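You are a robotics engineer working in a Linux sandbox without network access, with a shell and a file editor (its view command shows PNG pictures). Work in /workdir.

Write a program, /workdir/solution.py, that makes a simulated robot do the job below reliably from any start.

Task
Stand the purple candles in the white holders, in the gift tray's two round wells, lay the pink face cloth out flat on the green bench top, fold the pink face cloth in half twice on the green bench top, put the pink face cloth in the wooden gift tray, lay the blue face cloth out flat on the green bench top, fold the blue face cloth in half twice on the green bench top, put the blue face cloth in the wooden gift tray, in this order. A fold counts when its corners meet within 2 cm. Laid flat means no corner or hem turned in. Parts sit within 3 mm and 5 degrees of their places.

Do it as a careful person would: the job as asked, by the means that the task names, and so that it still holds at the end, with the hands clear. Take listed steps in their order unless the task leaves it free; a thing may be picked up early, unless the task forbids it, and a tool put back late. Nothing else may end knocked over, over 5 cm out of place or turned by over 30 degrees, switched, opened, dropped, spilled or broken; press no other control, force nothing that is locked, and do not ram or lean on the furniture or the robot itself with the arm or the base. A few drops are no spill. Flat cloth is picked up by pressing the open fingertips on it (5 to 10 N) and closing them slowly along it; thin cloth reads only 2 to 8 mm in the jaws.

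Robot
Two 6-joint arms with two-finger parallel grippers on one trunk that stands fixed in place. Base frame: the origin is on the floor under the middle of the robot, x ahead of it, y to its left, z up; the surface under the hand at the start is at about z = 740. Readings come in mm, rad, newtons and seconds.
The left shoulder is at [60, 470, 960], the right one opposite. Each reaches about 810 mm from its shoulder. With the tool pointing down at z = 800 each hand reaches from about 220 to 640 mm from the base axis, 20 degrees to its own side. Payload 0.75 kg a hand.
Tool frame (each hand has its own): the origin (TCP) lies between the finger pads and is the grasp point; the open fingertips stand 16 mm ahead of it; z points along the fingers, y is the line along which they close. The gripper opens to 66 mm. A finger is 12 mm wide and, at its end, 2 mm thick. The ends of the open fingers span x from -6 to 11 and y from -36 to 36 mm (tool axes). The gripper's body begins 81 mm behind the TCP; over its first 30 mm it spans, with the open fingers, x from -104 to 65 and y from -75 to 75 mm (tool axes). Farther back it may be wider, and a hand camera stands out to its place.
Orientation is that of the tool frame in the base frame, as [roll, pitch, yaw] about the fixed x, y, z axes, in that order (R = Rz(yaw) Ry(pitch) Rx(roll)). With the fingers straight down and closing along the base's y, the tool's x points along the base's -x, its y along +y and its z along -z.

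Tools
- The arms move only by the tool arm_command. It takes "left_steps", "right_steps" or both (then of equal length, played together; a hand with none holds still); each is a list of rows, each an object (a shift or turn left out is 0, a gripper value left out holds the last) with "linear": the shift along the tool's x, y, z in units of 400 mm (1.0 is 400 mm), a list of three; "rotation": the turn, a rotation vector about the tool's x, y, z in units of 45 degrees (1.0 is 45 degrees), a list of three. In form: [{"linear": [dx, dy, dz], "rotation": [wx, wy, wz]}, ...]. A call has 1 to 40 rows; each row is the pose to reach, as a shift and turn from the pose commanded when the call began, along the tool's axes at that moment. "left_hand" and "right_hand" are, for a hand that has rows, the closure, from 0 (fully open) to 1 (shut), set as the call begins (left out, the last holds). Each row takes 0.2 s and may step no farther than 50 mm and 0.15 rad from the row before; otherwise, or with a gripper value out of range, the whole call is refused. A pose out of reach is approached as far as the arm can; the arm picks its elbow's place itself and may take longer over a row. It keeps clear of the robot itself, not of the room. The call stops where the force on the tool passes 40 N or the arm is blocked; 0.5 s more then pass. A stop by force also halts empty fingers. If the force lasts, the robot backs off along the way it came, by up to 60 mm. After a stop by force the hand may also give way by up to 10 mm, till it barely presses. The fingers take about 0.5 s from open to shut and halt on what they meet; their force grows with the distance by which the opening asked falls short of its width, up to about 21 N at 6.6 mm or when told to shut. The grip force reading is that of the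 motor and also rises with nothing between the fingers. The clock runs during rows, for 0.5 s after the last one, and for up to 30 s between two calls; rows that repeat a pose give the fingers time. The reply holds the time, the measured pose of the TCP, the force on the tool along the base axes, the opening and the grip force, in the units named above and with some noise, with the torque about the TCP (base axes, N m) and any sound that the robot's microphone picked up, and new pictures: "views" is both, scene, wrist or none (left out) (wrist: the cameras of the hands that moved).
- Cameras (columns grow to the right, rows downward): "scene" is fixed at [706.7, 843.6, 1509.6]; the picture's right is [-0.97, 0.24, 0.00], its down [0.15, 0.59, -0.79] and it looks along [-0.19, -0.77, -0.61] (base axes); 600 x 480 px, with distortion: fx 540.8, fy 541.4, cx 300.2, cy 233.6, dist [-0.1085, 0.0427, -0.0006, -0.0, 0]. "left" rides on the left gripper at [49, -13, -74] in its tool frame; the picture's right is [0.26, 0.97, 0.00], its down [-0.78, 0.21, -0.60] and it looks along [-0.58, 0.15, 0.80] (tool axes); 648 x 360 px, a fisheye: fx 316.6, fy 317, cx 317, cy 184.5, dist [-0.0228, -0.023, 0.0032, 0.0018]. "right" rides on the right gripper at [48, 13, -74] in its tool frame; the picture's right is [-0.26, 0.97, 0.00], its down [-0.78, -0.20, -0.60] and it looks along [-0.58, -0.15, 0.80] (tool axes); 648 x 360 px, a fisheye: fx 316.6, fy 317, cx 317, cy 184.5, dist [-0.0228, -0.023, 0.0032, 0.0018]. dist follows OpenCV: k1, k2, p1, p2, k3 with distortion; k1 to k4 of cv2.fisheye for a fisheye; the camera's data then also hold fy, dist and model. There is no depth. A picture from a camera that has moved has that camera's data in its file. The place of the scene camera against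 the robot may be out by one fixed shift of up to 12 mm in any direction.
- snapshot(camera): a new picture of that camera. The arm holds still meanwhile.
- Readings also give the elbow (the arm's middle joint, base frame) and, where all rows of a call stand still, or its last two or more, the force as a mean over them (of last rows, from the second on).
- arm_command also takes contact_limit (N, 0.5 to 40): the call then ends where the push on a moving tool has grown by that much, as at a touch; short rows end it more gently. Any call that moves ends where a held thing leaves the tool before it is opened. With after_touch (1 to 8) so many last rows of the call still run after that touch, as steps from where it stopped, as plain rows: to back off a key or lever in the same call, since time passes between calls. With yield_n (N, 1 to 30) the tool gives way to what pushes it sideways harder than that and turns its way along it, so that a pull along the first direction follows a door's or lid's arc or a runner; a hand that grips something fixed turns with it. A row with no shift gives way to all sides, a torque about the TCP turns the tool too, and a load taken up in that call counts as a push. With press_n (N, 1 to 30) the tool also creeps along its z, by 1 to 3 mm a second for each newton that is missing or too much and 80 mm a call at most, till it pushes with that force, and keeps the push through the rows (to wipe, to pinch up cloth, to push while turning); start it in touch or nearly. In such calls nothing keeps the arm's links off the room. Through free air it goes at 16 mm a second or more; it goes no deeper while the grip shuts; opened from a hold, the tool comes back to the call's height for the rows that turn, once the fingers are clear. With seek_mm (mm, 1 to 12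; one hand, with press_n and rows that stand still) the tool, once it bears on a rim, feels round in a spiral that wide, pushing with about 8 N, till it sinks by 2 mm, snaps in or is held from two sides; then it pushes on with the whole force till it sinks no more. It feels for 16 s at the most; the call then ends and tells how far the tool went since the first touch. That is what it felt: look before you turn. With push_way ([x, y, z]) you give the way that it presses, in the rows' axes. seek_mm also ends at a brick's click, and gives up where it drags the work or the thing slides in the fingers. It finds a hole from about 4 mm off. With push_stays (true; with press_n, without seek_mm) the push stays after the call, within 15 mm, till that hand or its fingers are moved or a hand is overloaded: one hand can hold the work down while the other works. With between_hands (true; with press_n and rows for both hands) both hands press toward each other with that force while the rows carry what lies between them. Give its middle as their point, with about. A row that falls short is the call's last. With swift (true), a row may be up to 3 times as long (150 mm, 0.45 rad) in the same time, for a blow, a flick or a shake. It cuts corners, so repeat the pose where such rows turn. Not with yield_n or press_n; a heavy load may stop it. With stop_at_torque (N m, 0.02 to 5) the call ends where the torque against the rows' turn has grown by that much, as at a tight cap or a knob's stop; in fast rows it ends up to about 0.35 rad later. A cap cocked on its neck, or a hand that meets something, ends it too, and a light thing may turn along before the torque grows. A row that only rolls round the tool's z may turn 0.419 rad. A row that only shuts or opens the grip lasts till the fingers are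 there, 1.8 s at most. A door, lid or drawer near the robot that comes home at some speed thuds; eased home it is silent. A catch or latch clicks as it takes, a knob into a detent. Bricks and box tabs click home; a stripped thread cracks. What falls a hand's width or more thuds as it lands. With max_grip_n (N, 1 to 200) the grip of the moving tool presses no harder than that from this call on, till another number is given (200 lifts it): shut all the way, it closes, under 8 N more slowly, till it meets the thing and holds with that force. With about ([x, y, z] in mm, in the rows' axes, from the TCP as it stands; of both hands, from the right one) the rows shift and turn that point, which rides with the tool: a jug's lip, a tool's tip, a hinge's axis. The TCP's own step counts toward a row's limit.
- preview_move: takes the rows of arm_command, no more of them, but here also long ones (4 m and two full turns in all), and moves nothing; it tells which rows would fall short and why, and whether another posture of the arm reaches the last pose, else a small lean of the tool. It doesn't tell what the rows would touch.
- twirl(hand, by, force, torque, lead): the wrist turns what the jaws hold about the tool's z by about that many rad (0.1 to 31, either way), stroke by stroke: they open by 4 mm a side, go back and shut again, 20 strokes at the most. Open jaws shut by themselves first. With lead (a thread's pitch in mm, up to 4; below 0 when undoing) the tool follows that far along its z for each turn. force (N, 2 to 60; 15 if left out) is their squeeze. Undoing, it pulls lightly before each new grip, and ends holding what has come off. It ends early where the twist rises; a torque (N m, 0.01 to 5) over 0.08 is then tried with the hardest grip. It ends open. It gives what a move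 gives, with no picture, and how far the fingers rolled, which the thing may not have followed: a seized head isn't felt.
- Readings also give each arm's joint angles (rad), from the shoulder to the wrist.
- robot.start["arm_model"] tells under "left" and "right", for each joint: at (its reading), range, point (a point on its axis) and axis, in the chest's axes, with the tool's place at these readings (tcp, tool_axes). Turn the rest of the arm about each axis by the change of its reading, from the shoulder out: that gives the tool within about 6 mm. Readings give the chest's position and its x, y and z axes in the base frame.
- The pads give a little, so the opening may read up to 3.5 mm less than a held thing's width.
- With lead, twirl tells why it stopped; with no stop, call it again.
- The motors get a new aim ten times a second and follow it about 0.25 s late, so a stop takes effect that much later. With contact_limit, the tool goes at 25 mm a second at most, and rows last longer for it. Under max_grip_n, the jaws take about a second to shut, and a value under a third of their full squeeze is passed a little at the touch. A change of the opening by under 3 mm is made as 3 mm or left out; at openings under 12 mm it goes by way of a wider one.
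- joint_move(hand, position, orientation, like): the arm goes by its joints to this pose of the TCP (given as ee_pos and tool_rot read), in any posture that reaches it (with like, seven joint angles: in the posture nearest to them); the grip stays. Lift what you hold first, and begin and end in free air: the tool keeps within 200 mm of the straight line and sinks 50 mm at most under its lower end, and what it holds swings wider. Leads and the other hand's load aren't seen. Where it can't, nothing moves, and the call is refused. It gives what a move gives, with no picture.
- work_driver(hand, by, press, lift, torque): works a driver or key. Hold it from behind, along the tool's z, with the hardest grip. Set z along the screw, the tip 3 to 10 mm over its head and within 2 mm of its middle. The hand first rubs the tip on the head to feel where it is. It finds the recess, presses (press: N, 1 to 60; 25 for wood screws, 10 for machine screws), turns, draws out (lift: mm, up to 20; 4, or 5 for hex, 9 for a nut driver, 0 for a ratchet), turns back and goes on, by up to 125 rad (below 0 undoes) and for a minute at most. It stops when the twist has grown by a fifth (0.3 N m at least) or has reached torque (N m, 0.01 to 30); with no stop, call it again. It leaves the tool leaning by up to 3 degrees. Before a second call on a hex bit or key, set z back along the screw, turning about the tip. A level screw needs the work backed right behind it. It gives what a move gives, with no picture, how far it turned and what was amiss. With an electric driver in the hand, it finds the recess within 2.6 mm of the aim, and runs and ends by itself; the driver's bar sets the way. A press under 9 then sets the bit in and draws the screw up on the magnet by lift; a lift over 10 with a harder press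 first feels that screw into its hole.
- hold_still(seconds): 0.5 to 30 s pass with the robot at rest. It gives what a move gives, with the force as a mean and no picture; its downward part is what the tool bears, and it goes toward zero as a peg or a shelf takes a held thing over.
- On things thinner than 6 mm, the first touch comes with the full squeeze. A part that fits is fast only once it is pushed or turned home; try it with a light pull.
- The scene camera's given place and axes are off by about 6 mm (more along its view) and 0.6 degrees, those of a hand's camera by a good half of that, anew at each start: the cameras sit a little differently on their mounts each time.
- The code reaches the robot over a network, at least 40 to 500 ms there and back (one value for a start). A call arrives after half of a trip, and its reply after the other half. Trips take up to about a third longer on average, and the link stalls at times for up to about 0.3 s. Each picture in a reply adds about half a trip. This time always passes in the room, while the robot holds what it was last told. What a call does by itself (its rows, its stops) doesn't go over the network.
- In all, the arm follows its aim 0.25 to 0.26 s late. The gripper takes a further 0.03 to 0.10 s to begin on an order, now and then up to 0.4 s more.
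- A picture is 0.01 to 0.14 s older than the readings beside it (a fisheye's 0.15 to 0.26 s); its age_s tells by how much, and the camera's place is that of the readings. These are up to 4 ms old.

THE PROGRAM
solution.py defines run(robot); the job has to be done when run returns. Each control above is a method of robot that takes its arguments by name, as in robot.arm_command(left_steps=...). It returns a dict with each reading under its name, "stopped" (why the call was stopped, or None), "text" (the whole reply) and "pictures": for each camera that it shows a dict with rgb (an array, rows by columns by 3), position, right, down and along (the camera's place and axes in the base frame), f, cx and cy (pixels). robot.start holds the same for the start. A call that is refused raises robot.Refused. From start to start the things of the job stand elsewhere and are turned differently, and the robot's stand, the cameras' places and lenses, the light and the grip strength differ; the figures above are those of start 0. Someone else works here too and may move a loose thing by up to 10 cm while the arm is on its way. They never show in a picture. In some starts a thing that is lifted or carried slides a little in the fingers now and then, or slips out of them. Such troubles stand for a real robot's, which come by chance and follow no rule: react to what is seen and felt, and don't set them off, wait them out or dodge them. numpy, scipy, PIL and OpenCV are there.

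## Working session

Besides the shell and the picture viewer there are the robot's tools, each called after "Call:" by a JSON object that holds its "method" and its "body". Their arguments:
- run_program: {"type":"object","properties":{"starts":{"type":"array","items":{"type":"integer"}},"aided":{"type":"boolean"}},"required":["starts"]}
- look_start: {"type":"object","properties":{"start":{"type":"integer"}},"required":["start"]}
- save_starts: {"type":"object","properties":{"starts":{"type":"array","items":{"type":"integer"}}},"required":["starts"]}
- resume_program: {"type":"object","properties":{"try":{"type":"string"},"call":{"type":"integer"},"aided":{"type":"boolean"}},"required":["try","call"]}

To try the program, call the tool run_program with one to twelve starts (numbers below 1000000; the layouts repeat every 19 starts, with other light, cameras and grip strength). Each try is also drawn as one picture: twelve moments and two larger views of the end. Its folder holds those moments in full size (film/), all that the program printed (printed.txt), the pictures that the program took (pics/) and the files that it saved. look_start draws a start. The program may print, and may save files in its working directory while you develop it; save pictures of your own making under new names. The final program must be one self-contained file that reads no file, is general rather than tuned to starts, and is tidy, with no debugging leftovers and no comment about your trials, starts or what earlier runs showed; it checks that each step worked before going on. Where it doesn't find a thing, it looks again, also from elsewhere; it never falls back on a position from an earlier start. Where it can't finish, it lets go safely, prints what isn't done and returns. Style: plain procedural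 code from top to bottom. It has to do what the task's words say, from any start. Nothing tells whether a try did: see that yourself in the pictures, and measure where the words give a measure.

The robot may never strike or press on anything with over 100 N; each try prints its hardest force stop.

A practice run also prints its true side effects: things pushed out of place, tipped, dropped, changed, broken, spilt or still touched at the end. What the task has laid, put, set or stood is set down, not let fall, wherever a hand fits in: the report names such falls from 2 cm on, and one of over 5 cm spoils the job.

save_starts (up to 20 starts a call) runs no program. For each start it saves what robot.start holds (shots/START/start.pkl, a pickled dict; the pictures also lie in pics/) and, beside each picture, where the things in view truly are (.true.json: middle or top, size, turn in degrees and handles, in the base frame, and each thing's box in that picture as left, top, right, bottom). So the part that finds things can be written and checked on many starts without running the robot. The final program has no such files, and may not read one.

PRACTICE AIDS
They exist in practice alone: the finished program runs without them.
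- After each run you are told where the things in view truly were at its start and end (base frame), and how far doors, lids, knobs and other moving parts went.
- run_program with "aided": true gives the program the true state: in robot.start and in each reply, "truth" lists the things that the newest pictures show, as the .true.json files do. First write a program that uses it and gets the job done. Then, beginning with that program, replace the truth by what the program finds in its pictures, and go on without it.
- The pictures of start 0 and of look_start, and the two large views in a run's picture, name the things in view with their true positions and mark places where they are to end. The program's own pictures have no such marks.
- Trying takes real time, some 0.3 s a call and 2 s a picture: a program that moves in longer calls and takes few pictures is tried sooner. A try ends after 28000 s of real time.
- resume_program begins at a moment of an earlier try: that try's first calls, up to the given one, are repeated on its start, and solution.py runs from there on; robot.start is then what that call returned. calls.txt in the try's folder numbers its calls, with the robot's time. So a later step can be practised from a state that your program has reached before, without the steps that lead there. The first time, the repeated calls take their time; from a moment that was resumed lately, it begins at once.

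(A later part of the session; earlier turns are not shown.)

Call:
{"method": "run_program", "body": {"starts": [21,22,23,24,25,26,27,28,29,30,31,33], "aided": true}}

```text
start 21: the program ran to its end; ended at 1002 s after 451 calls; force stops 2, the hardest at 40 N; side effects: none; picture: runs/037_start21/film.png
truly, at the start (base frame, mm): white votive holder middle [308.0, 42.0, 764.0], turned 18.0 degrees; purple votive candle middle [405.0, 85.0, 774.0], turned -106.0 degrees; white votive holder middle [488.0, 143.0, 764.0], turned 86.0 degrees; purple votive candle middle [314.0, 142.0, 774.0], turned -60.0 degrees; pink face cloth middle [415.0, 354.0, 757.0], its own corners [[428.0, 440.0, 743.0], [383.0, 326.0, 743.0], [424.0, 343.0, 773.0], [509.0, 442.0, 743.0]], 39% lying open; green bench top top [599.0, 95.0, 740.0], turned -90.0 degrees; wooden gift tray top [526.0, -190.0, 745.0], turned -90.0 degrees; blue face cloth middle [601.0, 400.0, 767.0], its own corners [[591.0, 471.0, 743.0], [598.0, 367.0, 743.0], [560.0, 294.0, 743.0], [654.0, 396.0, 772.0]], 20% lying open; wooden gift tray middle [494.0, -190.0, 757.0], turned -90.0 degrees
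truly, at the end (base frame, mm): white votive holder middle [329.0, -238.0, 769.0], turned -45.0 degrees; purple votive candle middle [330.0, -237.0, 785.0], turned -179.0 degrees; white votive holder middle [328.0, -154.0, 769.0], turned 7.0 degrees; purple votive candle middle [328.0, -153.0, 785.0], turned -129.0 degrees; pink face cloth middle [588.0, -193.0, 760.0], its own corners [[528.0, -263.0, 760.0], [534.0, -268.0, 750.0], [546.0, -267.0, 748.0], [502.0, -165.0, 747.0]], 29% lying open; green bench top top [599.0, 95.0, 740.0], turned -90.0 degrees; wooden gift tray top [524.0, -197.0, 745.0], turned -90.0 degrees; blue face cloth middle [446.0, -195.0, 758.0], its own corners [[400.0, -265.0, 750.0], [390.0, -253.0, 748.0], [385.0, -256.0, 768.0], [391.0, -264.0, 757.0]], 26% lying open; wooden gift tray middle [492.0, -197.0, 757.0], turned -90.0 degrees
real 2411 s

start 22: the program ran to its end; ended at 1053 s after 439 calls; force stops 7, the hardest at 42 N; side effects: none; picture: runs/037_start22/film.png
truly, at the start (base frame, mm): white votive holder middle [339.0, 60.0, 764.0], turned 62.0 degrees; purple votive candle middle [422.0, -151.0, 774.0], turned -112.0 degrees; white votive holder middle [489.0, 62.0, 764.0], turned 76.0 degrees; purple votive candle middle [436.0, 134.0, 774.0], turned 22.0 degrees; pink face cloth middle [345.0, 267.0, 757.0], its own corners [[334.0, 362.0, 743.0], [310.0, 246.0, 743.0], [345.0, 256.0, 759.0], [432.0, 378.0, 743.0]], 43% lying open; green bench top top [599.0, -5.0, 740.0], turned -90.0 degrees; wooden gift tray top [526.0, -290.0, 745.0], turned -90.0 degrees; blue face cloth middle [621.0, 227.0, 767.0], its own corners [[623.0, 297.0, 743.0], [612.0, 195.0, 745.0], [578.0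, 123.0, 743.0], [673.0, 228.0, 748.0]], 20% lying open; wooden gift tray middle [494.0, -290.0, 757.0], turned -90.0 degrees
truly, at the end (base frame, mm): white votive holder middle [330.0, -334.0, 769.0], turned -4.0 degrees; purple votive candle middle [331.0, -335.0, 785.0], turned -166.0 degrees; white votive holder middle [330.0, -250.0, 769.0], turned 23.0 degrees; purple votive candle middle [331.0, -250.0, 785.0], turned -51.0 degrees; pink face cloth middle [588.0, -274.0, 760.0], its own corners [[541.0, -344.0, 761.0], [538.0, -342.0, 783.0], [524.0, -316.0, 748.0], [560.0, -328.0, 747.0]], 26% lying open; green bench top top [599.0, -5.0, 740.0], turned -90.0 degrees; wooden gift tray top [526.0, -291.0, 745.0], turned -90.0 degrees; blue face cloth middle [454.0, -281.0, 759.0], its own corners [[404.0, -352.0, 748.0], [406.0, -330.0, 748.0], [395.0, -340.0, 767.0], [402.0, -352.0, 753.0]], 27% lying open; lantern knob middle [359.0, 490.0, 754.0], turned 90.0 degrees; wooden gift tray middle [494.0, -291.0, 757.0], turned -90.0 degrees; cream pillar candle middle [359.0, 565.0, 778.0], turned -90.0 degrees
real 2505 s

start 23: the program ran to its end; ended at 1048 s after 407 calls; force stops 1, the hardest at 40 N; side effects: none; picture: runs/037_start23/film.png
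truly, at the start (base frame, mm): white votive holder middle [529.0, 68.0, 764.0], turned 55.0 degrees; purple votive candle middle [318.0, 16.0, 774.0], turned 157.0 degrees; white votive holder middle [398.0, 24.0, 764.0], turned 4.0 degrees; purple votive candle middle [416.0, 100.0, 774.0], turned -147.0 degrees; pink face cloth middle [383.0, 331.0, 757.0], its own corners [[393.0, 430.0, 743.0], [345.0, 317.0, 743.0], [405.0, 319.0, 754.0], [492.0, 414.0, 743.0]], 43% lying open; green bench top top [599.0, 95.0, 740.0], turned -90.0 degrees; wooden gift tray top [526.0, -190.0, 745.0], turned -90.0 degrees; blue face cloth middle [620.0, 393.0, 767.0], its own corners [[615.0, 468.0, 743.0], [615.0, 367.0, 744.0], [583.0, 284.0, 743.0], [678.0, 379.0, 767.0]], 20% lying open; wooden gift tray middle [494.0, -190.0, 757.0], turned -90.0 degrees; lantern knob middle [359.0, 590.0, 754.0], turned 90.0 degrees
truly, at the end (base frame, mm): white votive holder middle [334.0, -146.0, 769.0], turned -11.0 degrees; purple votive candle middle [333.0, -230.0, 785.0], turned 95.0 degrees; white votive holder middle [332.0, -230.0, 769.0], turned -50.0 degrees; purple votive candle middle [334.0, -146.0, 785.0], turned 135.0 degrees; pink face cloth middle [593.0, -174.0, 758.0], its own corners [[529.0, -216.0, 748.0], [543.0, -241.0, 748.0], [541.0, -248.0, 751.0], [530.0, -236.0, 768.0]], 26% lying open; green bench top top [599.0, 95.0, 740.0], turned -90.0 degrees; wooden gift tray top [529.0, -189.0, 745.0], turned -90.0 degrees; blue face cloth middle [447.0, -179.0, 757.0], its own corners [[391.0, -249.0, 758.0], [382.0, -235.0, 765.0], [389.0, -238.0, 748.0], [401.0, -251.0, 749.0]], 28% lying open; wooden gift tray middle [497.0, -189.0, 757.0], turned -90.0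 degrees
real 2428 s

start 24: the program ran to its end; ended at 1086 s after 391 calls; force stops 0; side effects: none; picture: runs/037_start24/film.png
truly, at the start (base frame, mm): white votive holder middle [306.0, 31.0, 764.0], turned 41.0 degrees; purple votive candle middle [371.0, 124.0, 774.0], turned -75.0 degrees; white votive holder middle [413.0, -148.0, 764.0], turned 163.0 degrees; purple votive candle middle [307.0, 127.0, 774.0], turned 167.0 degrees; pink face cloth middle [385.0, 288.0, 757.0], its own corners [[363.0, 370.0, 743.0], [357.0, 247.0, 742.0], [399.0, 262.0, 782.0], [455.0, 393.0, 743.0]], 43% lying open; green bench top top [599.0, -5.0, 740.0], turned -90.0 degrees; wooden gift tray top [526.0, -290.0, 745.0], turned -90.0 degrees; blue face cloth middle [623.0, 292.0, 767.0], its own corners [[606.0, 364.0, 745.0], [620.0, 266.0, 744.0], [599.0, 188.0, 743.0], [684.0, 288.0, 747.0]], 20% lying open; wooden gift tray middle [494.0, -290.0, 757.0], turned -90.0 degrees; lantern knob middle [359.0, 490.0, 754.0], turned 90.0 degrees; cream pillar candle middle [359.0, 565.0, 778.0], turned -90.0 degrees
truly, at the end (base frame, mm): white votive holder middle [329.0, -248.0, 769.0], turned -23.0 degrees; purple votive candle middle [331.0, -333.0, 785.0], turned -150.0 degrees; white votive holder middle [330.0, -333.0, 769.0], turned 108.0 degrees; purple votive candle middle [329.0, -249.0, 785.0], turned 97.0 degrees; pink face cloth middle [587.0, -276.0, 758.0], its own corners [[531.0, -339.0, 749.0], [524.0, -316.0, 748.0], [527.0, -339.0, 761.0], [537.0, -352.0, 754.0]], 28% lying open; green bench top top [599.0, -5.0, 740.0], turned -90.0 degrees; wooden gift tray top [525.0, -290.0, 745.0], turned -90.0 degrees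; blue face cloth middle [447.0, -265.0, 760.0], its own corners [[395.0, -322.0, 748.0], [388.0, -332.0, 753.0], [387.0, -326.0, 760.0], [383.0, -314.0, 765.0]], 24% lying open; lantern knob middle [359.0, 490.0, 754.0], turned 90.0 degrees; wooden gift tray middle [493.0, -290.0, 757.0], turned -90.0 degrees; cream pillar candle middle [359.0, 565.0, 778.0], turned -90.0 degrees
real 2534 s

start 25: the program ran to its end; ended at 826 s after 337 calls; force stops 1, the hardest at 40 N; side effects: none; picture: runs/037_start25/film.png
truly, at the start (base frame, mm): white votive holder middle [437.0, -86.0, 764.0], turned 133.0 degrees; purple votive candle middle [475.0, 43.0, 774.0], turned -122.0 degrees; white votive holder middle [300.0, -119.0, 764.0], turned -122.0 degrees; purple votive candle middle [409.0, -4.0, 774.0], turned -14.0 degrees; pink face cloth middle [402.0, 279.0, 756.0], its own corners [[417.0, 354.0, 743.0], [367.0, 256.0, 742.0], [465.0, 254.0, 749.0], [499.0, 381.0, 743.0]], 43% lying open; green bench top top [599.0, -5.0, 740.0], turned -90.0 degrees; wooden gift tray top [526.0, -290.0, 745.0], turned -90.0 degrees; blue face cloth middle [629.0, 264.0, 766.0], its own corners [[597.0, 332.0, 743.0], [643.0, 240.0, 744.0], [656.0, 153.0, 746.0], [682.0, 261.0, 794.0]], 21% lying open; wooden gift tray middle [494.0, -290.0, 757.0], turned -90.0 degrees; lantern knob middle [359.0, 490.0, 754.0], turned 90.0 degrees; cream pillar candle middle [359.0, 565.0, 778.0], turned -90.0 degrees
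truly, at the end (base frame, mm): white votive holder middle [331.0, -332.0, 769.0], turned 87.0 degrees; purple votive candle middle [329.0, -248.0, 785.0], turned -174.0 degrees; white votive holder middle [330.0, -248.0, 769.0], turned -180.0 degrees; purple votive candle middle [331.0, -331.0, 785.0], turned -67.0 degrees; pink face cloth middle [600.0, -278.0, 757.0], its own corners [[523.0, -331.0, 750.0], [536.0, -331.0, 748.0], [552.0, -341.0, 767.0], [559.0, -356.0, 761.0]], 28% lying open; green bench top top [599.0, -5.0, 740.0], turned -90.0 degrees; wooden gift tray top [527.0, -290.0, 745.0], turned -90.0 degrees; blue face cloth middle [450.0, -266.0, 759.0], its own corners [[377.0, -320.0, 759.0], [375.0, -308.0, 748.0], [421.0, -330.0, 780.0], [416.0, -338.0, 751.0]], 27% lying open; lantern knob middle [359.0, 490.0, 754.0], turned 90.0 degrees; wooden gift tray middle [495.0, -290.0, 757.0], turned -90.0 degrees; cream pillar candle middle [359.0, 565.0, 778.0], turned -90.0 degrees
real 1999 s

start 26: the program ran to its end; ended at 1021 s after 403 calls; force stops 2, the hardest at 40 N; side effects: none; picture: runs/037_start26/film.png
truly, at the start (base frame, mm): white votive holder middle [493.0, -34.0, 764.0], turned -106.0 degrees; purple votive candle middle [366.0, 35.0, 774.0], turned 170.0 degrees; white votive holder middle [429.0, -115.0, 764.0], turned 17.0 degrees; purple votive candle middle [355.0, -38.0, 774.0], turned -47.0 degrees; pink face cloth middle [356.0, 275.0, 758.0], its own corners [[360.0, 367.0, 743.0], [318.0, 262.0, 746.0], [381.0, 261.0, 773.0], [443.0, 375.0, 743.0]], 41% lying open; green bench top top [599.0, -5.0, 740.0], turned -90.0 degrees; wooden gift tray top [526.0, -290.0, 745.0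], turned -90.0 degrees; blue face cloth middle [557.0, 210.0, 760.0], its own corners [[585.0, 278.0, 744.0], [563.0, 182.0, 744.0], [497.0, 119.0, 743.0], [487.0, 204.0, 760.0]], 29% lying open; wooden gift tray middle [494.0, -290.0, 757.0], turned -90.0 degrees; lantern knob middle [359.0, 490.0, 754.0], turned 90.0 degrees
truly, at the end (base frame, mm): white votive holder middle [328.0, -250.0, 769.0], turned -155.0 degrees; purple votive candle middle [327.0, -251.0, 785.0], turned 103.0 degrees; white votive holder middle [329.0, -336.0, 769.0], turned -29.0 degrees; purple votive candle middle [329.0, -335.0, 785.0], turned -108.0 degrees; pink face cloth middle [602.0, -279.0, 758.0], its own corners [[543.0, -342.0, 756.0], [562.0, -354.0, 749.0], [549.0, -338.0, 749.0], [540.0, -340.0, 762.0]], 27% lying open; green bench top top [599.0, -5.0, 740.0], turned -90.0 degrees; wooden gift tray top [525.0, -292.0, 745.0], turned -90.0 degrees; blue face cloth middle [444.0, -288.0, 757.0], its own corners [[404.0, -361.0, 753.0], [390.0, -355.0, 748.0], [377.0, -342.0, 762.0], [388.0, -355.0, 763.0]], 28% lying open; lantern knob middle [359.0, 490.0, 754.0], turned 90.0 degrees; wooden gift tray middle [493.0, -292.0, 757.0], turned -90.0 degrees; cream pillar candle middle [359.0, 565.0, 778.0], turned -90.0 degrees
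real 2441 s

start 27: the program ran to its end; ended at 816 s after 370 calls; force stops 0; side effects: none; picture: runs/037_start27/film.png
truly, at the start (base frame, mm): white votive holder middle [508.0, 120.0, 764.0], turned 3.0 degrees; purple votive candle middle [339.0, -38.0, 774.0], turned 49.0 degrees; white votive holder middle [412.0, 111.0, 764.0], turned 64.0 degrees; purple votive candle middle [297.0, 133.0, 774.0], turned -159.0 degrees; pink face cloth middle [376.0, 382.0, 756.0], its own corners [[361.0, 460.0, 743.0], [344.0, 351.0, 743.0], [393.0, 391.0, 750.0], [450.0, 504.0, 743.0]], 44% lying open; green bench top top [599.0, 95.0, 740.0], turned -90.0 degrees; wooden gift tray top [526.0, -190.0, 745.0], turned -90.0 degrees; blue face cloth middle [640.0, 322.0, 763.0], its own corners [[615.0, 389.0, 743.0], [658.0, 297.0, 742.0], [671.0, 209.0, 747.0], [691.0, 340.0, 778.0]], 25% lying open; wooden gift tray middle [494.0, -190.0, 757.0], turned -90.0 degrees; lantern knob middle [359.0, 590.0, 754.0], turned 90.0 degrees; cream pillar candle middle [359.0, 665.0, 778.0], turned -90.0 degrees; lantern roof middle [519.0, 655.0, 776.0], turned -90.0 degrees
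truly, at the end (base frame, mm): white votive holder middle [329.0, -233.0, 769.0], turned -63.0 degrees; purple votive candle middle [330.0, -233.0, 785.0], turned -9.0 degrees; white votive holder middle [329.0, -149.0, 769.0], turned 5.0 degrees; purple votive candle middle [330.0, -148.0, 785.0], turned 129.0 degrees; pink face cloth middle [594.0, -174.0, 758.0], its own corners [[521.0, -221.0, 753.0], [554.0, -247.0, 748.0], [554.0, -251.0, 752.0], [534.0, -239.0, 757.0]], 28% lying open; green bench top top [599.0, 95.0, 740.0], turned -90.0 degrees; wooden gift tray top [526.0, -190.0, 745.0], turned -90.0 degrees; blue face cloth middle [442.0, -183.0, 759.0], its own corners [[388.0, -252.0, 749.0], [392.0, -241.0, 748.0], [385.0, -237.0, 767.0], [390.0, -251.0, 755.0]], 26% lying open; wooden gift tray middle [494.0, -190.0, 757.0], turned -90.0 degrees
real 1958 s

start 28: the program ran to its end; ended at 851 s after 386 calls; force stops 3, the hardest at 40 N; side effects: none; picture: runs/037_start28/film.png
truly, at the start (base frame, mm): white votive holder middle [455.0, 72.0, 764.0], turned -135.0 degrees; purple votive candle middle [401.0, 185.0, 774.0], turned 7.0 degrees; white votive holder middle [320.0, -53.0, 764.0], turned 85.0 degrees; purple votive candle middle [331.0, 159.0, 774.0], turned -97.0 degrees; pink face cloth middle [344.0, 350.0, 757.0], its own corners [[336.0, 443.0, 743.0], [309.0, 329.0, 743.0], [357.0, 350.0, 753.0], [433.0, 457.0, 743.0]], 41% lying open; green bench top top [599.0, 95.0, 740.0], turned -90.0 degrees; wooden gift tray top [526.0, -190.0, 745.0], turned -90.0 degrees; blue face cloth middle [536.0, 380.0, 767.0], its own corners [[522.0, 455.0, 743.0], [535.0, 355.0, 744.0], [508.0, 274.0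, 743.0], [596.0, 365.0, 771.0]], 21% lying open; lantern knob middle [359.0, 590.0, 754.0], turned 90.0 degrees; wooden gift tray middle [494.0, -190.0, 757.0], turned -90.0 degrees; lantern roof middle [519.0, 655.0, 776.0], turned -90.0 degrees; cream pillar candle middle [359.0, 665.0, 778.0], turned -90.0 degrees
truly, at the end (base frame, mm): white votive holder middle [328.0, -148.0, 769.0], turned 155.0 degrees; purple votive candle middle [330.0, -231.0, 785.0], turned -84.0 degrees; white votive holder middle [330.0, -231.0, 769.0], turned 16.0 degrees; purple votive candle middle [328.0, -148.0, 785.0], turned -178.0 degrees; pink face cloth middle [573.0, -176.0, 758.0], its own corners [[528.0, -238.0, 748.0], [513.0, -217.0, 749.0], [511.0, -250.0, 754.0], [519.0, -247.0, 749.0]], 28% lying open; green bench top top [599.0, 95.0, 740.0], turned -90.0 degrees; wooden gift tray top [526.0, -190.0, 745.0], turned -90.0 degrees; blue face cloth middle [432.0, -181.0, 759.0], its own corners [[374.0, -253.0, 757.0], [379.0, -225.0, 748.0], [391.0, -245.0, 748.0], [369.0, -251.0, 748.0]], 27% lying open; wooden gift tray middle [494.0, -190.0, 757.0], turned -90.0 degrees
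real 1943 s

start 29: the program ran to its end; ended at 1079 s after 441 calls; force stops 1, the hardest at 40 N; side effects: none; picture: runs/037_start29/film.png
truly, at the start (base frame, mm): white votive holder middle [519.0, 174.0, 764.0], turned -175.0 degrees; purple votive candle middle [508.0, 54.0, 774.0], turned 124.0 degrees; white votive holder middle [326.0, -73.0, 764.0], turned 160.0 degrees; purple votive candle middle [313.0, 164.0, 774.0], turned -113.0 degrees; pink face cloth middle [397.0, 334.0, 757.0], its own corners [[397.0, 430.0, 743.0], [354.0, 312.0, 743.0], [409.0, 326.0, 773.0], [492.0, 419.0, 743.0]], 40% lying open; green bench top top [599.0, 45.0, 740.0], turned -90.0 degrees; wooden gift tray top [526.0, -240.0, 745.0], turned -90.0 degrees; blue face cloth middle [597.0, 275.0, 766.0], its own corners [[602.0, 346.0, 743.0], [591.0, 242.0, 743.0], [563.0, 161.0, 743.0], [652.0, 270.0, 761.0]], 22% lying open; wooden gift tray middle [494.0, -240.0, 757.0], turned -90.0 degrees
truly, at the end (base frame, mm): white votive holder middle [330.0, -195.0, 769.0], turned 38.0 degrees; purple votive candle middle [329.0, -196.0, 785.0], turned 72.0 degrees; white votive holder middle [331.0, -280.0, 769.0], turned 103.0 degrees; purple votive candle middle [332.0, -280.0, 785.0], turned 173.0 degrees; pink face cloth middle [581.0, -230.0, 759.0], its own corners [[529.0, -282.0, 748.0], [539.0, -294.0, 748.0], [528.0, -302.0, 751.0], [515.0, -293.0, 759.0]], 27% lying open; green bench top top [599.0, 45.0, 740.0], turned -90.0 degrees; wooden gift tray top [528.0, -239.0, 745.0], turned -90.0 degrees; blue face cloth middle [399.0, 17.0, 743.0], its own corners [[278.0, 147.0, 752.0], [265.0, -107.0, 744.0], [523.0,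 -113.0, 743.0], [528.0, 144.0, 749.0]], 100% lying open; wooden gift tray middle [496.0, -239.0, 757.0], turned -90.0 degrees; lantern knob middle [359.0, 540.0, 754.0], turned 90.0 degrees
real 2474 s

start 30: the program ran to its end; ended at 291 s after 168 calls; force stops 0; side effects: none; picture: runs/037_start30/film.png
truly, at the start (base frame, mm): white votive holder middle [467.0, -49.0, 764.0], turned -85.0 degrees; purple votive candle middle [482.0, 82.0, 774.0], turned -168.0 degrees; white votive holder middle [308.0, -56.0, 764.0], turned -35.0 degrees; purple votive candle middle [412.0, 71.0, 774.0], turned 10.0 degrees; pink face cloth middle [408.0, 233.0, 758.0], its own corners [[385.0, 330.0, 743.0], [373.0, 209.0, 743.0], [422.0, 239.0, 769.0], [481.0, 349.0, 743.0]], 41% lying open; green bench top top [599.0, -5.0, 740.0], turned -90.0 degrees; wooden gift tray top [526.0, -290.0, 745.0], turned -90.0 degrees; blue face cloth middle [641.0, 277.0, 769.0], its own corners [[608.0, 341.0, 744.0], [646.0, 252.0, 744.0], [648.0, 171.0, 743.0], [691.0, 298.0, 765.0]], 20% lying open; wooden gift tray middle [494.0, -290.0, 757.0], turned -90.0 degrees; lantern knob middle [359.0, 490.0, 754.0], turned 90.0 degrees
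truly, at the end (base frame, mm): white votive holder middle [467.0, -49.0, 764.0], turned -85.0 degrees; purple votive candle middle [482.0, 82.0, 774.0], turned -168.0 degrees; white votive holder middle [354.0, -116.0, 764.0], turned -82.0 degrees; purple votive candle middle [412.0, 71.0, 774.0], turned 10.0 degrees; pink face cloth middle [408.0, 233.0, 758.0], its own corners [[385.0, 330.0, 743.0], [373.0, 209.0, 743.0], [422.0, 239.0, 769.0], [481.0, 349.0, 743.0]], 41% lying open; green bench top top [599.0, -5.0, 740.0], turned -90.0 degrees; wooden gift tray top [531.0, -292.0, 745.0], turned -89.0 degrees; blue face cloth middle [641.0, 277.0, 769.0], its own corners [[608.0, 341.0, 744.0], [646.0, 252.0, 744.0], [648.0, 171.0, 743.0], [691.0, 298.0, 765.0]], 20% lying open; wooden gift tray middle [499.0, -292.0, 757.0], turned -89.0 degrees; lantern knob middle [359.0, 490.0, 754.0], turned 90.0 degrees; cream pillar candle middle [359.0, 565.0, 778.0], turned -90.0 degrees
Traceback (most recent call last):
  File "solution.py", line 1716, in run
    _run(_Proxy(robot))
    ~~~~^^^^^^^^^^^^^^^
  File "solution.py", line 1615, in run
    stand_candles()
    ~~~~~~~~~~~~~^^
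  File "solution.py", line 963, in stand_candles
    stand_part(kind, index)
    ~~~~~~~~~~^^^^^^^^^^^^^
  File "solution.py", line 956, in stand_part
    raise GiveUp('a %s could not be stood in its place' % kind)
<run_path>.GiveUp: a holder could not be stood in its place

real 467 s

start 31: the program ran to its end; ended at 982 s after 369 calls; force stops 2, the hardest at 40 N; side effects: none; picture: runs/037_start31/film.png
truly, at the start (base frame, mm): white votive holder middle [300.0, -34.0, 764.0], turned 62.0 degrees; purple votive candle middle [393.0, -145.0, 774.0], turned 133.0 degrees; white votive holder middle [524.0, -158.0, 764.0], turned -60.0 degrees; purple votive candle middle [424.0, -11.0, 774.0], turned -58.0 degrees; pink face cloth middle [387.0, 244.0, 755.0], its own corners [[368.0, 318.0, 743.0], [358.0, 207.0, 743.0], [418.0, 258.0, 750.0], [443.0, 375.0, 743.0]], 44% lying open; green bench top top [599.0, -55.0, 740.0], turned -90.0 degrees; wooden gift tray top [526.0, -340.0, 745.0], turned -90.0 degrees; blue face cloth middle [614.0, 178.0, 764.0], its own corners [[624.0, 246.0, 743.0], [615.0, 145.0, 743.0], [576.0, 66.0, 747.0], [670.0, 175.0, 765.0]], 24% lying open; wooden gift tray middle [494.0, -340.0, 757.0], turned -90.0 degrees; lantern knob middle [359.0, 440.0, 754.0], turned 90.0 degrees; cream pillar candle middle [359.0, 515.0, 778.0], turned -90.0 degrees
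truly, at the end (base frame, mm): white votive holder middle [329.0, -298.0, 769.0], turned 1.0 degrees; purple votive candle middle [331.0, -381.0, 785.0], turned 88.0 degrees; white votive holder middle [330.0, -382.0, 769.0], turned -98.0 degrees; purple votive candle middle [329.0, -297.0, 785.0], turned -101.0 degrees; pink face cloth middle [587.0, -324.0, 758.0], its own corners [[529.0, -391.0, 748.0], [524.0, -367.0, 771.0], [528.0, -380.0, 763.0], [532.0, -401.0, 756.0]], 28% lying open; green bench top top [599.0, -55.0, 740.0], turned -90.0 degrees; wooden gift tray top [526.0, -340.0, 745.0], turned -90.0 degrees; blue face cloth middle [449.0, -329.0, 758.0], its own corners [[390.0, -375.0, 748.0], [389.0, -393.0, 769.0], [395.0, -402.0, 751.0], [393.0, -392.0, 748.0]], 27% lying open; lantern knob middle [359.0, 440.0, 754.0], turned 90.0 degrees; cream pillar candle middle [359.0, 515.0, 778.0], turned -90.0 degrees; wooden gift tray middle [494.0, -340.0, 757.0], turned -90.0 degrees
real 2246 s

start 33: the program ran to its end; ended at 878 s after 378 calls; force stops 0; side effects: none; picture: runs/037_start33/film.png
truly, at the start (base frame, mm): white votive holder middle [387.0, 13.0, 764.0], turned -109.0 degrees; purple votive candle middle [273.0, 42.0, 774.0], turned 127.0 degrees; white votive holder middle [306.0, -143.0, 764.0], turned -8.0 degrees; purple votive candle middle [502.0, -29.0, 774.0], turned -165.0 degrees; pink face cloth middle [337.0, 317.0, 757.0], its own corners [[322.0, 412.0, 743.0], [300.0, 295.0, 743.0], [402.0, 295.0, 764.0], [419.0, 422.0, 736.0]], 43% lying open; green bench top top [599.0, -5.0, 740.0], turned -90.0 degrees; wooden gift tray top [526.0, -290.0, 745.0], turned -90.0 degrees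; blue face cloth middle [642.0, 274.0, 768.0], its own corners [[654.0, 343.0, 743.0], [637.0, 246.0, 744.0], [591.0, 180.0, 743.0], [686.0, 267.0, 786.0]], 20% lying open; wooden gift tray middle [494.0, -290.0, 757.0], turned -90.0 degrees; lantern knob middle [359.0, 490.0, 754.0], turned 90.0 degrees
truly, at the end (base frame, mm): white votive holder middle [330.0, -250.0, 769.0], turned -167.0 degrees; purple votive candle middle [329.0, -334.0, 785.0], turned 59.0 degrees; white votive holder middle [328.0, -333.0, 769.0], turned -60.0 degrees; purple votive candle middle [331.0, -250.0, 785.0], turned 149.0 degrees; pink face cloth middle [582.0, -271.0, 763.0], its own corners [[537.0, -349.0, 748.0], [531.0, -361.0, 752.0], [522.0, -347.0, 761.0], [507.0, -187.0, 765.0]], 33% lying open; green bench top top [599.0, -5.0, 740.0], turned -90.0 degrees; wooden gift tray top [525.0, -292.0, 745.0], turned -90.0 degrees; blue face cloth middle [452.0, -291.0, 761.0], its own corners [[388.0, -352.0, 748.0], [392.0, -351.0, 756.0], [411.0, -342.0, 748.0], [399.0, -345.0, 748.0]], 26% lying open; lantern knob middle [359.0, 490.0, 754.0], turned 90.0 degrees; wooden gift tray middle [493.0, -292.0, 757.0], turned -90.0 degrees; cream pillar candle middle [359.0, 565.0, 778.0], turned -90.0 degrees
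real 2141 s
```

```bash
cd /workdir; cat dev/vs2.py; echo ------; cat dev/t33.py; echo; cat runs/037_start30/dbg.txt | cut -c1-220 | head -90
```

```text
"""vs2.py RUN: folds and tray scoops"""
import sys, glob, re, ast, numpy as np
from vs import rd, spread
def load(prefix):
    F=[]; S=[]
    for run in sorted(glob.glob(f'/workdir/runs/{prefix}*'),key=lambda r:(r.split('/')[-1][:3],int(r.split('start')[1].split('_')[0]))):
        e=None; s=None; c0=None; last2=None
        for l in open(run+'/dbg.txt'):
            m=re.match(r'\[(\d+) (\d+)s\] (.*)',l)
            if not m: continue
            n,t,x=m.groups(); n=int(n)
            if x.startswith('TRUTH folds 0'):
                c0=rd(x); e=None; s=None
            elif x.startswith('VARIANTS'):
                c=c0; o=np.argsort(c[:,0]); near,far=o[:2],o[2:]
                nr,nl=near[np.argsort(c[near,1])]; fr,fl=far[np.argsort(c[far,1])]
                e=dict(run=run.split('/')[-1],n=n,pw=[],sw=[],N={}); F.append(e); idx=[nr,fr,fl,nl]; e['flat']=c[idx]; s=None
            elif e is None: continue
            elif x.startswith('SCOOPV'):
                s=dict(run=e['run'],n=n,V=ast.literal_eval(x[7:]),before=last2,N={},stop=0); S.append(s)
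            elif x.startswith('TRUTH'):
                tag=x.split()[1]+(x.split()[2] if x.split()[1]=='folds' else '')
                c=rd(x)[idx]
                if tag=='folds2': last2=c
                if s is not None:
                    if tag not in s: s[tag]=c; s['N'][tag]=n
                elif tag not in e: e[tag]=c; e['N'][tag]=n
            elif x.startswith('pinched'): e['pw'].append(float(x.split()[-1]))
            elif x.startswith('scooped'):
                d=s if s is not None else e
                d['w']=float(x.split(' W ')[1].split()[0]); d['depth']=float(x.split('depth ')[1].split()[0]); d['z']=float(x.split(' z ')[1].split()[0]); d['lean']=float(x.split()[-1]); d['N']['sc']=n
            elif x.startswith('goals'): e['g']=ast.literal_eval(x.split('gathered')[1].strip())
            elif x.startswith('lifted W'): s['lw']=float(x.split()[-1])
            elif x.startswith('STOPPED') and 'force' in x and 'as much' not in x: (s if s is not None else e)['stop']=n
            elif 'CARRY FAILED' in x: (s if s is not None else e)['slip']=n
    return F,S
if __name__=='__main__':
    f=lambda v:'%3d,%3d'%(v[0],v[1])
    F,S=load(sys.argv[1])
    for e in F:
        s='%s %3d '%(e['run'][9:].rjust(3),e['n'])+' '.join('%.1f'%w for w in e['pw'])
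        if 'folds1' in e:
            c=e['folds1']; s+=' g%-8s F1 L %s R %s'%(str(e.get('g')).replace(' ',''),f(c[2]-c[3]),f(c[1]-c[0]))
        if 'w' in e: s+=' | w%.1f'%e['w']
        if 'folds2' in e:
            c=e['folds2']; s+=' '+' '.join(f(c[k]-c[0]) for k in (1,2,3))+' (%d)'%spread(c)
        if 'slip' in e: s+=' SLIP'
        if 'stop' in e: s+=' STOP%d'%e['stop']
        print(s)
    print()
    for e in sorted(S,key=lambda e:(e['V']['s3'],e['V']['f3'],e['V']['inset3'])):
        V=e['V']; s='%s %3d %s f%d i%d t%s (%2d)'%(e['run'][9:].rjust(3),e['n'],V['s3'],V['f3'],V['inset3'],V['t'],spread(e['before']))
        if 'w' in e: s+=' z%4.1f d%4.1f l%.2f w%4.1f'%(e['z'],e['depth'],e['lean'],e['w'])
        if 'lifted' in e: s+=' lw%4.1f z %s (%d)'%(e['lw'],e['lifted'][:,2].astype(int).tolist(),spread(e['lifted']))
        for k in ('folds2','folds3'):
            if k in e: s+=' %s(%d)'%(k,spread(e[k])); break
        if 'slip' in e: s+=' SLIP'
        if e['stop']: s+=' STOP%d'%e['stop']
        print(s)
------
from vs2 import *
np.set_printoptions(precision=2, suppress=True, linewidth=200)
F,S=load('036')
cen=lambda c:(c[:,:2]-c[:,:2].mean(0)).ravel()
A=[];B=[];first=[];E=[]
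prev=None
for e in S:
    isfirst = any(f['run']==e['run'] and 'folds2' in f and np.all(f['folds2']==e['before']) for f in F)
    if 'lifted' not in e or e['lifted'][:,2].min()<30 or 'folds2' not in e: continue
    A.append(cen(e['before'])); B.append(cen(e['folds2'])); first.append(isfirst); E.append(e)
A=np.array(A);B=np.array(B);first=np.array(first)
print('first',first.sum(),(B-A)[first].mean(0),(B-A)[first].std(0))
print('later',(B-A)[~first].mean(0),(B-A)[~first].std(0))
for k in range(8):
    p=np.polyfit(A[:,k],B[:,k],1); print(k,p,np.std(B[:,k]-np.polyval(p,A[:,k])))
print(np.corrcoef((B-A).T))
for e,f in zip(E,first):
    if f: print(e['run'],e['V']['s3'],e['V']['t'],e['V']['inset3'],e['V']['f3'],(e['folds2']-e['before']).astype(int).tolist(),int(spread(e['before'])),int(spread(e['folds2'])))

[2 5s] bench 173 [ 0.1 -0.2  0.2] [ 1.8 -5.3  6.5]
[2 5s] tray [101, 171] [ 489.7 -298.5    0. ]
[3 9s] look_at_tray left 143 [ 3.5  0.9 -2.5] [14.3 18.9 -5.7] [2.4 2.9 1.3]
[5 16s] look_at_tray right 164 [ 4.4  1.8 -5. ] [ 1.  12.7  3.7] [-2.5  0.5  3.3]
[6 19s] quiet sight 108 [-0.5 -0.6 -1.1] [ 5.  -1.8  0.9]
[7 23s] tray [172, 173] [ 498.9 -283.3    0. ]
[7 23s] quiet holder [312.  -47.9] 0.6964479
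[7 23s] quiet holder [472.  -41.9] 0.6318723
[7 23s] quiet candle [416.   82.1] 0.8367955
[7 23s] quiet candle [486.   90.1] 0.8209328
[7 23s] parts [('holder', array([312. , -47.9])), ('holder', array([472. , -41.9])), ('candle', array([416. ,  82.1])), ('candle', array([486. ,  90.1]))]
[7 23s] stand holder 0 right [312.  -47.9] 1.03 0.00
[9 27s] quiet holder [308.  -49.9] 0.9613232
[9 27s] pick right holder expected [312.  -47.9] seen [308.  -49.9] [307.4 -50.1 789.8] 85
[13 32s] held holder 49 [  0.6   0.4 -10.1] [-0.  -0.5] top [307.9 -46.9 807.9] [0.8 0.4]
[16 38s] held holder 15 [  0.6   0.4 -10.1] [-0.  -0.5] top [ 332.5 -324.5  827.6] [ 0.7 -0.4]
[16 38s] quiet sight 64 [ 0.1 -0.1 -0.3] [-1.  -1.8 -2. ]
[16 38s] mouth [31, 32] [ 0.1 -0.6  0. ] foot [-0.5  3.  17.9]
[17 39s] held holder 22 [  0.6   0.4 -10.1] [-0.  -0.5] top [ 333.5 -325.4  819.4] [0.2 0.9]
[17 39s] quiet sight 58 [-0.3 -0.3 -0.1] [ 0.6 -0.7 -0.5]
[17 39s] mouth [27, 28] [-0.3  0.4  0. ] foot [-0.7  0.2  8.4]
[18 41s] foot [-1.1  0.7  4.4]
[19 42s] foot [-0.   0.8  3.3]
[20 43s] STOPPED stopped in row 3 (right hand): the force on the tool changed by as much as was asked; the commanded pose now l
[20 43s] held holder 20 [  0.6   0.4 -10.1] [-0.  -0.5] top [ 332.2 -324.9  810.9] [3.  0.7]
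[20 43s] in [-1.9  0.1  1.3]
[22 46s] held holder 11 [  0.6   0.4 -10.1] [-0.  -0.5] top [ 334.4 -324.5  830.8] [ 1.1 -0.7]
[22 46s] quiet sight 63 [0.3 0.2 0.5] [-2.5 -2.   0. ]
[22 46s] mouth [33, 33] [ 0.2 -0.   0. ] foot [ 3.4  2.7 18.1]
[23 48s] held holder 29 [-0.  -0.  -5.6] [ 1.3 -1.1] top [ 331.8 -325.6  814.9] [-0.7 -0.7]
[23 48s] quiet sight 53 [-0.2 -0.1 -0.2] [1.1 0.  0.2]
[23 48s] mouth [0, 0] [0. 0. 0.] foot [-2.7  0.6  2.7]
[24 49s] foot [-2.5  1.1  3.1]
[25 50s] foot [-0.8  0.3  3.3]
[26 52s] STOPPED stopped in row 2 (right hand): the force on the tool changed by as much as was asked; the commanded pose now l
[26 52s] held holder 29 [ 1.4 -0.3 -7.4] [ 0.9 -0.7] top [ 334.3 -325.6  817.3] [-0.   0.4]
[26 52s] in [ 0.5 -0.5  5.3]
[28 54s] held holder 27 [ 1.4 -0.3 -7.4] [ 0.9 -0.7] top [ 331.4 -325.   827.1] [-1.  -0.4]
[28 54s] quiet sight 61 [0.1 0.1 0.4] [ 3.3 -0.5 -0.4]
[28 54s] mouth [0, 0] [0. 0. 0.] foot [-4.3  0.4 14.9]
[29 56s] held holder 24 [ 1.4 -0.3 -7.4] [ 0.9 -0.7] top [ 332.3 -323.   822.6] [1.  0.5]
[29 56s] quiet sight 57 [ 0.  -0.1 -0.1] [ 0.5 -0.   0.4]
[29 56s] mouth [20, 21] [-0.1 -0.1 -0. ] foot [-0.7  1.8  8.8]
[30 58s] foot [1.9 0.6 6.5]
[31 59s] foot [1.2 0.6 6.1]
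[32 60s] foot [-3.5  0.5  1.5]
[33 61s] foot [-1.   0.   2.2]
[34 62s] STOPPED stopped in row 2 (right hand): the force on the tool changed by as much as was asked; the commanded pose now l
[34 62s] held holder 30 [ 0.5  1.2 -6.4] [-0.   1.8] top [ 335.  -324.1  813.1] [1.1 2.5]
[34 62s] in [ 0.5 -0.6  1.2]
[36 65s] held holder 26 [ 0.5  1.2 -6.4] [-0.   1.8] top [ 334.6 -326.8  827.5] [-0.2  0. ]
[36 65s] quiet sight 64 [0.1 0.2 0.1] [ 3.2 -1.3  0.6]
[36 65s] mouth [14, 13] [0.1 0.  0. ] foot [-2.7 -0.3 15.8]
[37 67s] held holder 16 [ 0.5  1.2 -6.4] [-0.   1.8] top [ 336.5 -324.5  820.4] [-1.4  0.4]
[37 67s] quiet sight 63 [-0.  -0.   0.1] [ 2.3 -0.1 -0.3]
[37 67s] mouth [30, 28] [-0.1  0.  -0. ] foot [0.  0.9 8.8]
[38 68s] foot [-0.8 -0.3  3.4]
[39 69s] STOPPED stopped in row 3 (right hand): the force on the tool changed by as much as was asked; the commanded pose now l
[39 69s] held holder 32 [ 1.2  1.8 -6.7] [-2.5  4. ] top [ 332.1 -324.2  814.5] [2.6 2. ]
[39 69s] in [-3.8 -0.3  2.6]
[44 77s] STOPPED stopped in row 4 (right hand): the force on the tool changed by as much as was asked; the commanded pose now l
[47 83s] tray [197, 187] [ 504.4 -285.4    0. ]
[47 83s] quiet holder [336.  -25.9] 0.6418462
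[47 83s] quiet holder [472.  -41.9] 0.63606685
[47 83s] quiet candle [416.   82.1] 0.8401993
[47 83s] quiet candle [486.   90.1] 0.82566047
[47 83s] parts [('holder', array([336. , -25.9])), ('holder', array([472. , -41.9])), ('candle', array([416. ,  82.1])), ('candle', array([486. ,  90.1]))]
[47 83s] stand holder 0 right [336.  -25.9] 1.01 0.00
[49 88s] quiet holder [325.  -20.9] 0.9730757
[49 88s] pick right holder expected [336.  -25.9] seen [325.  -20.9] [325.  -21.3 791.6] 69
[50 90s] quiet holder [326.  -20.3] 0.967963
[50 90s] pick right holder expected [325.  -21.3] seen [326.  -20.3] [324.9 -21.5 791.9] 80
[55 96s] held holder 63 [ -0.1   0.4 -11.9] [-0.1 -1.2] top [326.2 -22.2 814.6] [1.2 0.4]
[58 101s] held holder 47 [ -1.2  -0.4 -11.6] [-1.  -1.3] top [ 342.  -327.8  827.4] [ 0.6 -0.4]
[58 101s] quiet sight 34 [ 0.4  0.1 -0.8] [ 5.9  3.5 -1.4]
[58 101s] mouth [2, 4] [ 0.1 -0.4 -0. ] foot [-4.1 -1.7 16.7]
[59 103s] held holder 54 [ -0.8  -0.8 -11.2] [-1.  -1.1] top [ 338.8 -328.9  821.2] [0.8 0.4]
[59 103s] quiet sight 27 [ 0.1 -0.  -0.1] [-1.  -0.6 -0.3]
[59 103s] mouth [4, 3] [-0.4  0.6 -0. ] foot [-1.3 -0.7  9.2]
[63 110s] STOPPED stopped in row 4 (right hand): the force on the tool changed by as much as was asked; the commanded pose now l
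[66 116s] tray [187, 187] [ 504.4 -285.4    0. ]
[66 116s] quiet holder [344.  -21.9] 0.67148566
[66 116s] quiet holder [472.  -41.9] 0.6352966
[66 116s] quiet candle [416.   82.1] 0.8450983
[66 116s] quiet candle [486.   90.1] 0.82566047
[66 116s] parts [('holder', array([344. , -21.9])), ('holder', array([472. , -41.9])), ('candle', array([416. ,  82.1])), ('candle', array([486. ,  90.1]))]
[66 116s] stand holder 0 right [344.  -21.9] 1.01 0.00
[68 121s] quiet holder [328.  -21.9] 0.98754174
[68 121s] pick right holder expected [344.  -21.9] seen [328.  -21.9] [327.7 -22.6 792.7] 76
[69 123s] quiet holder [328.7 -19.6] 0.9668476
```

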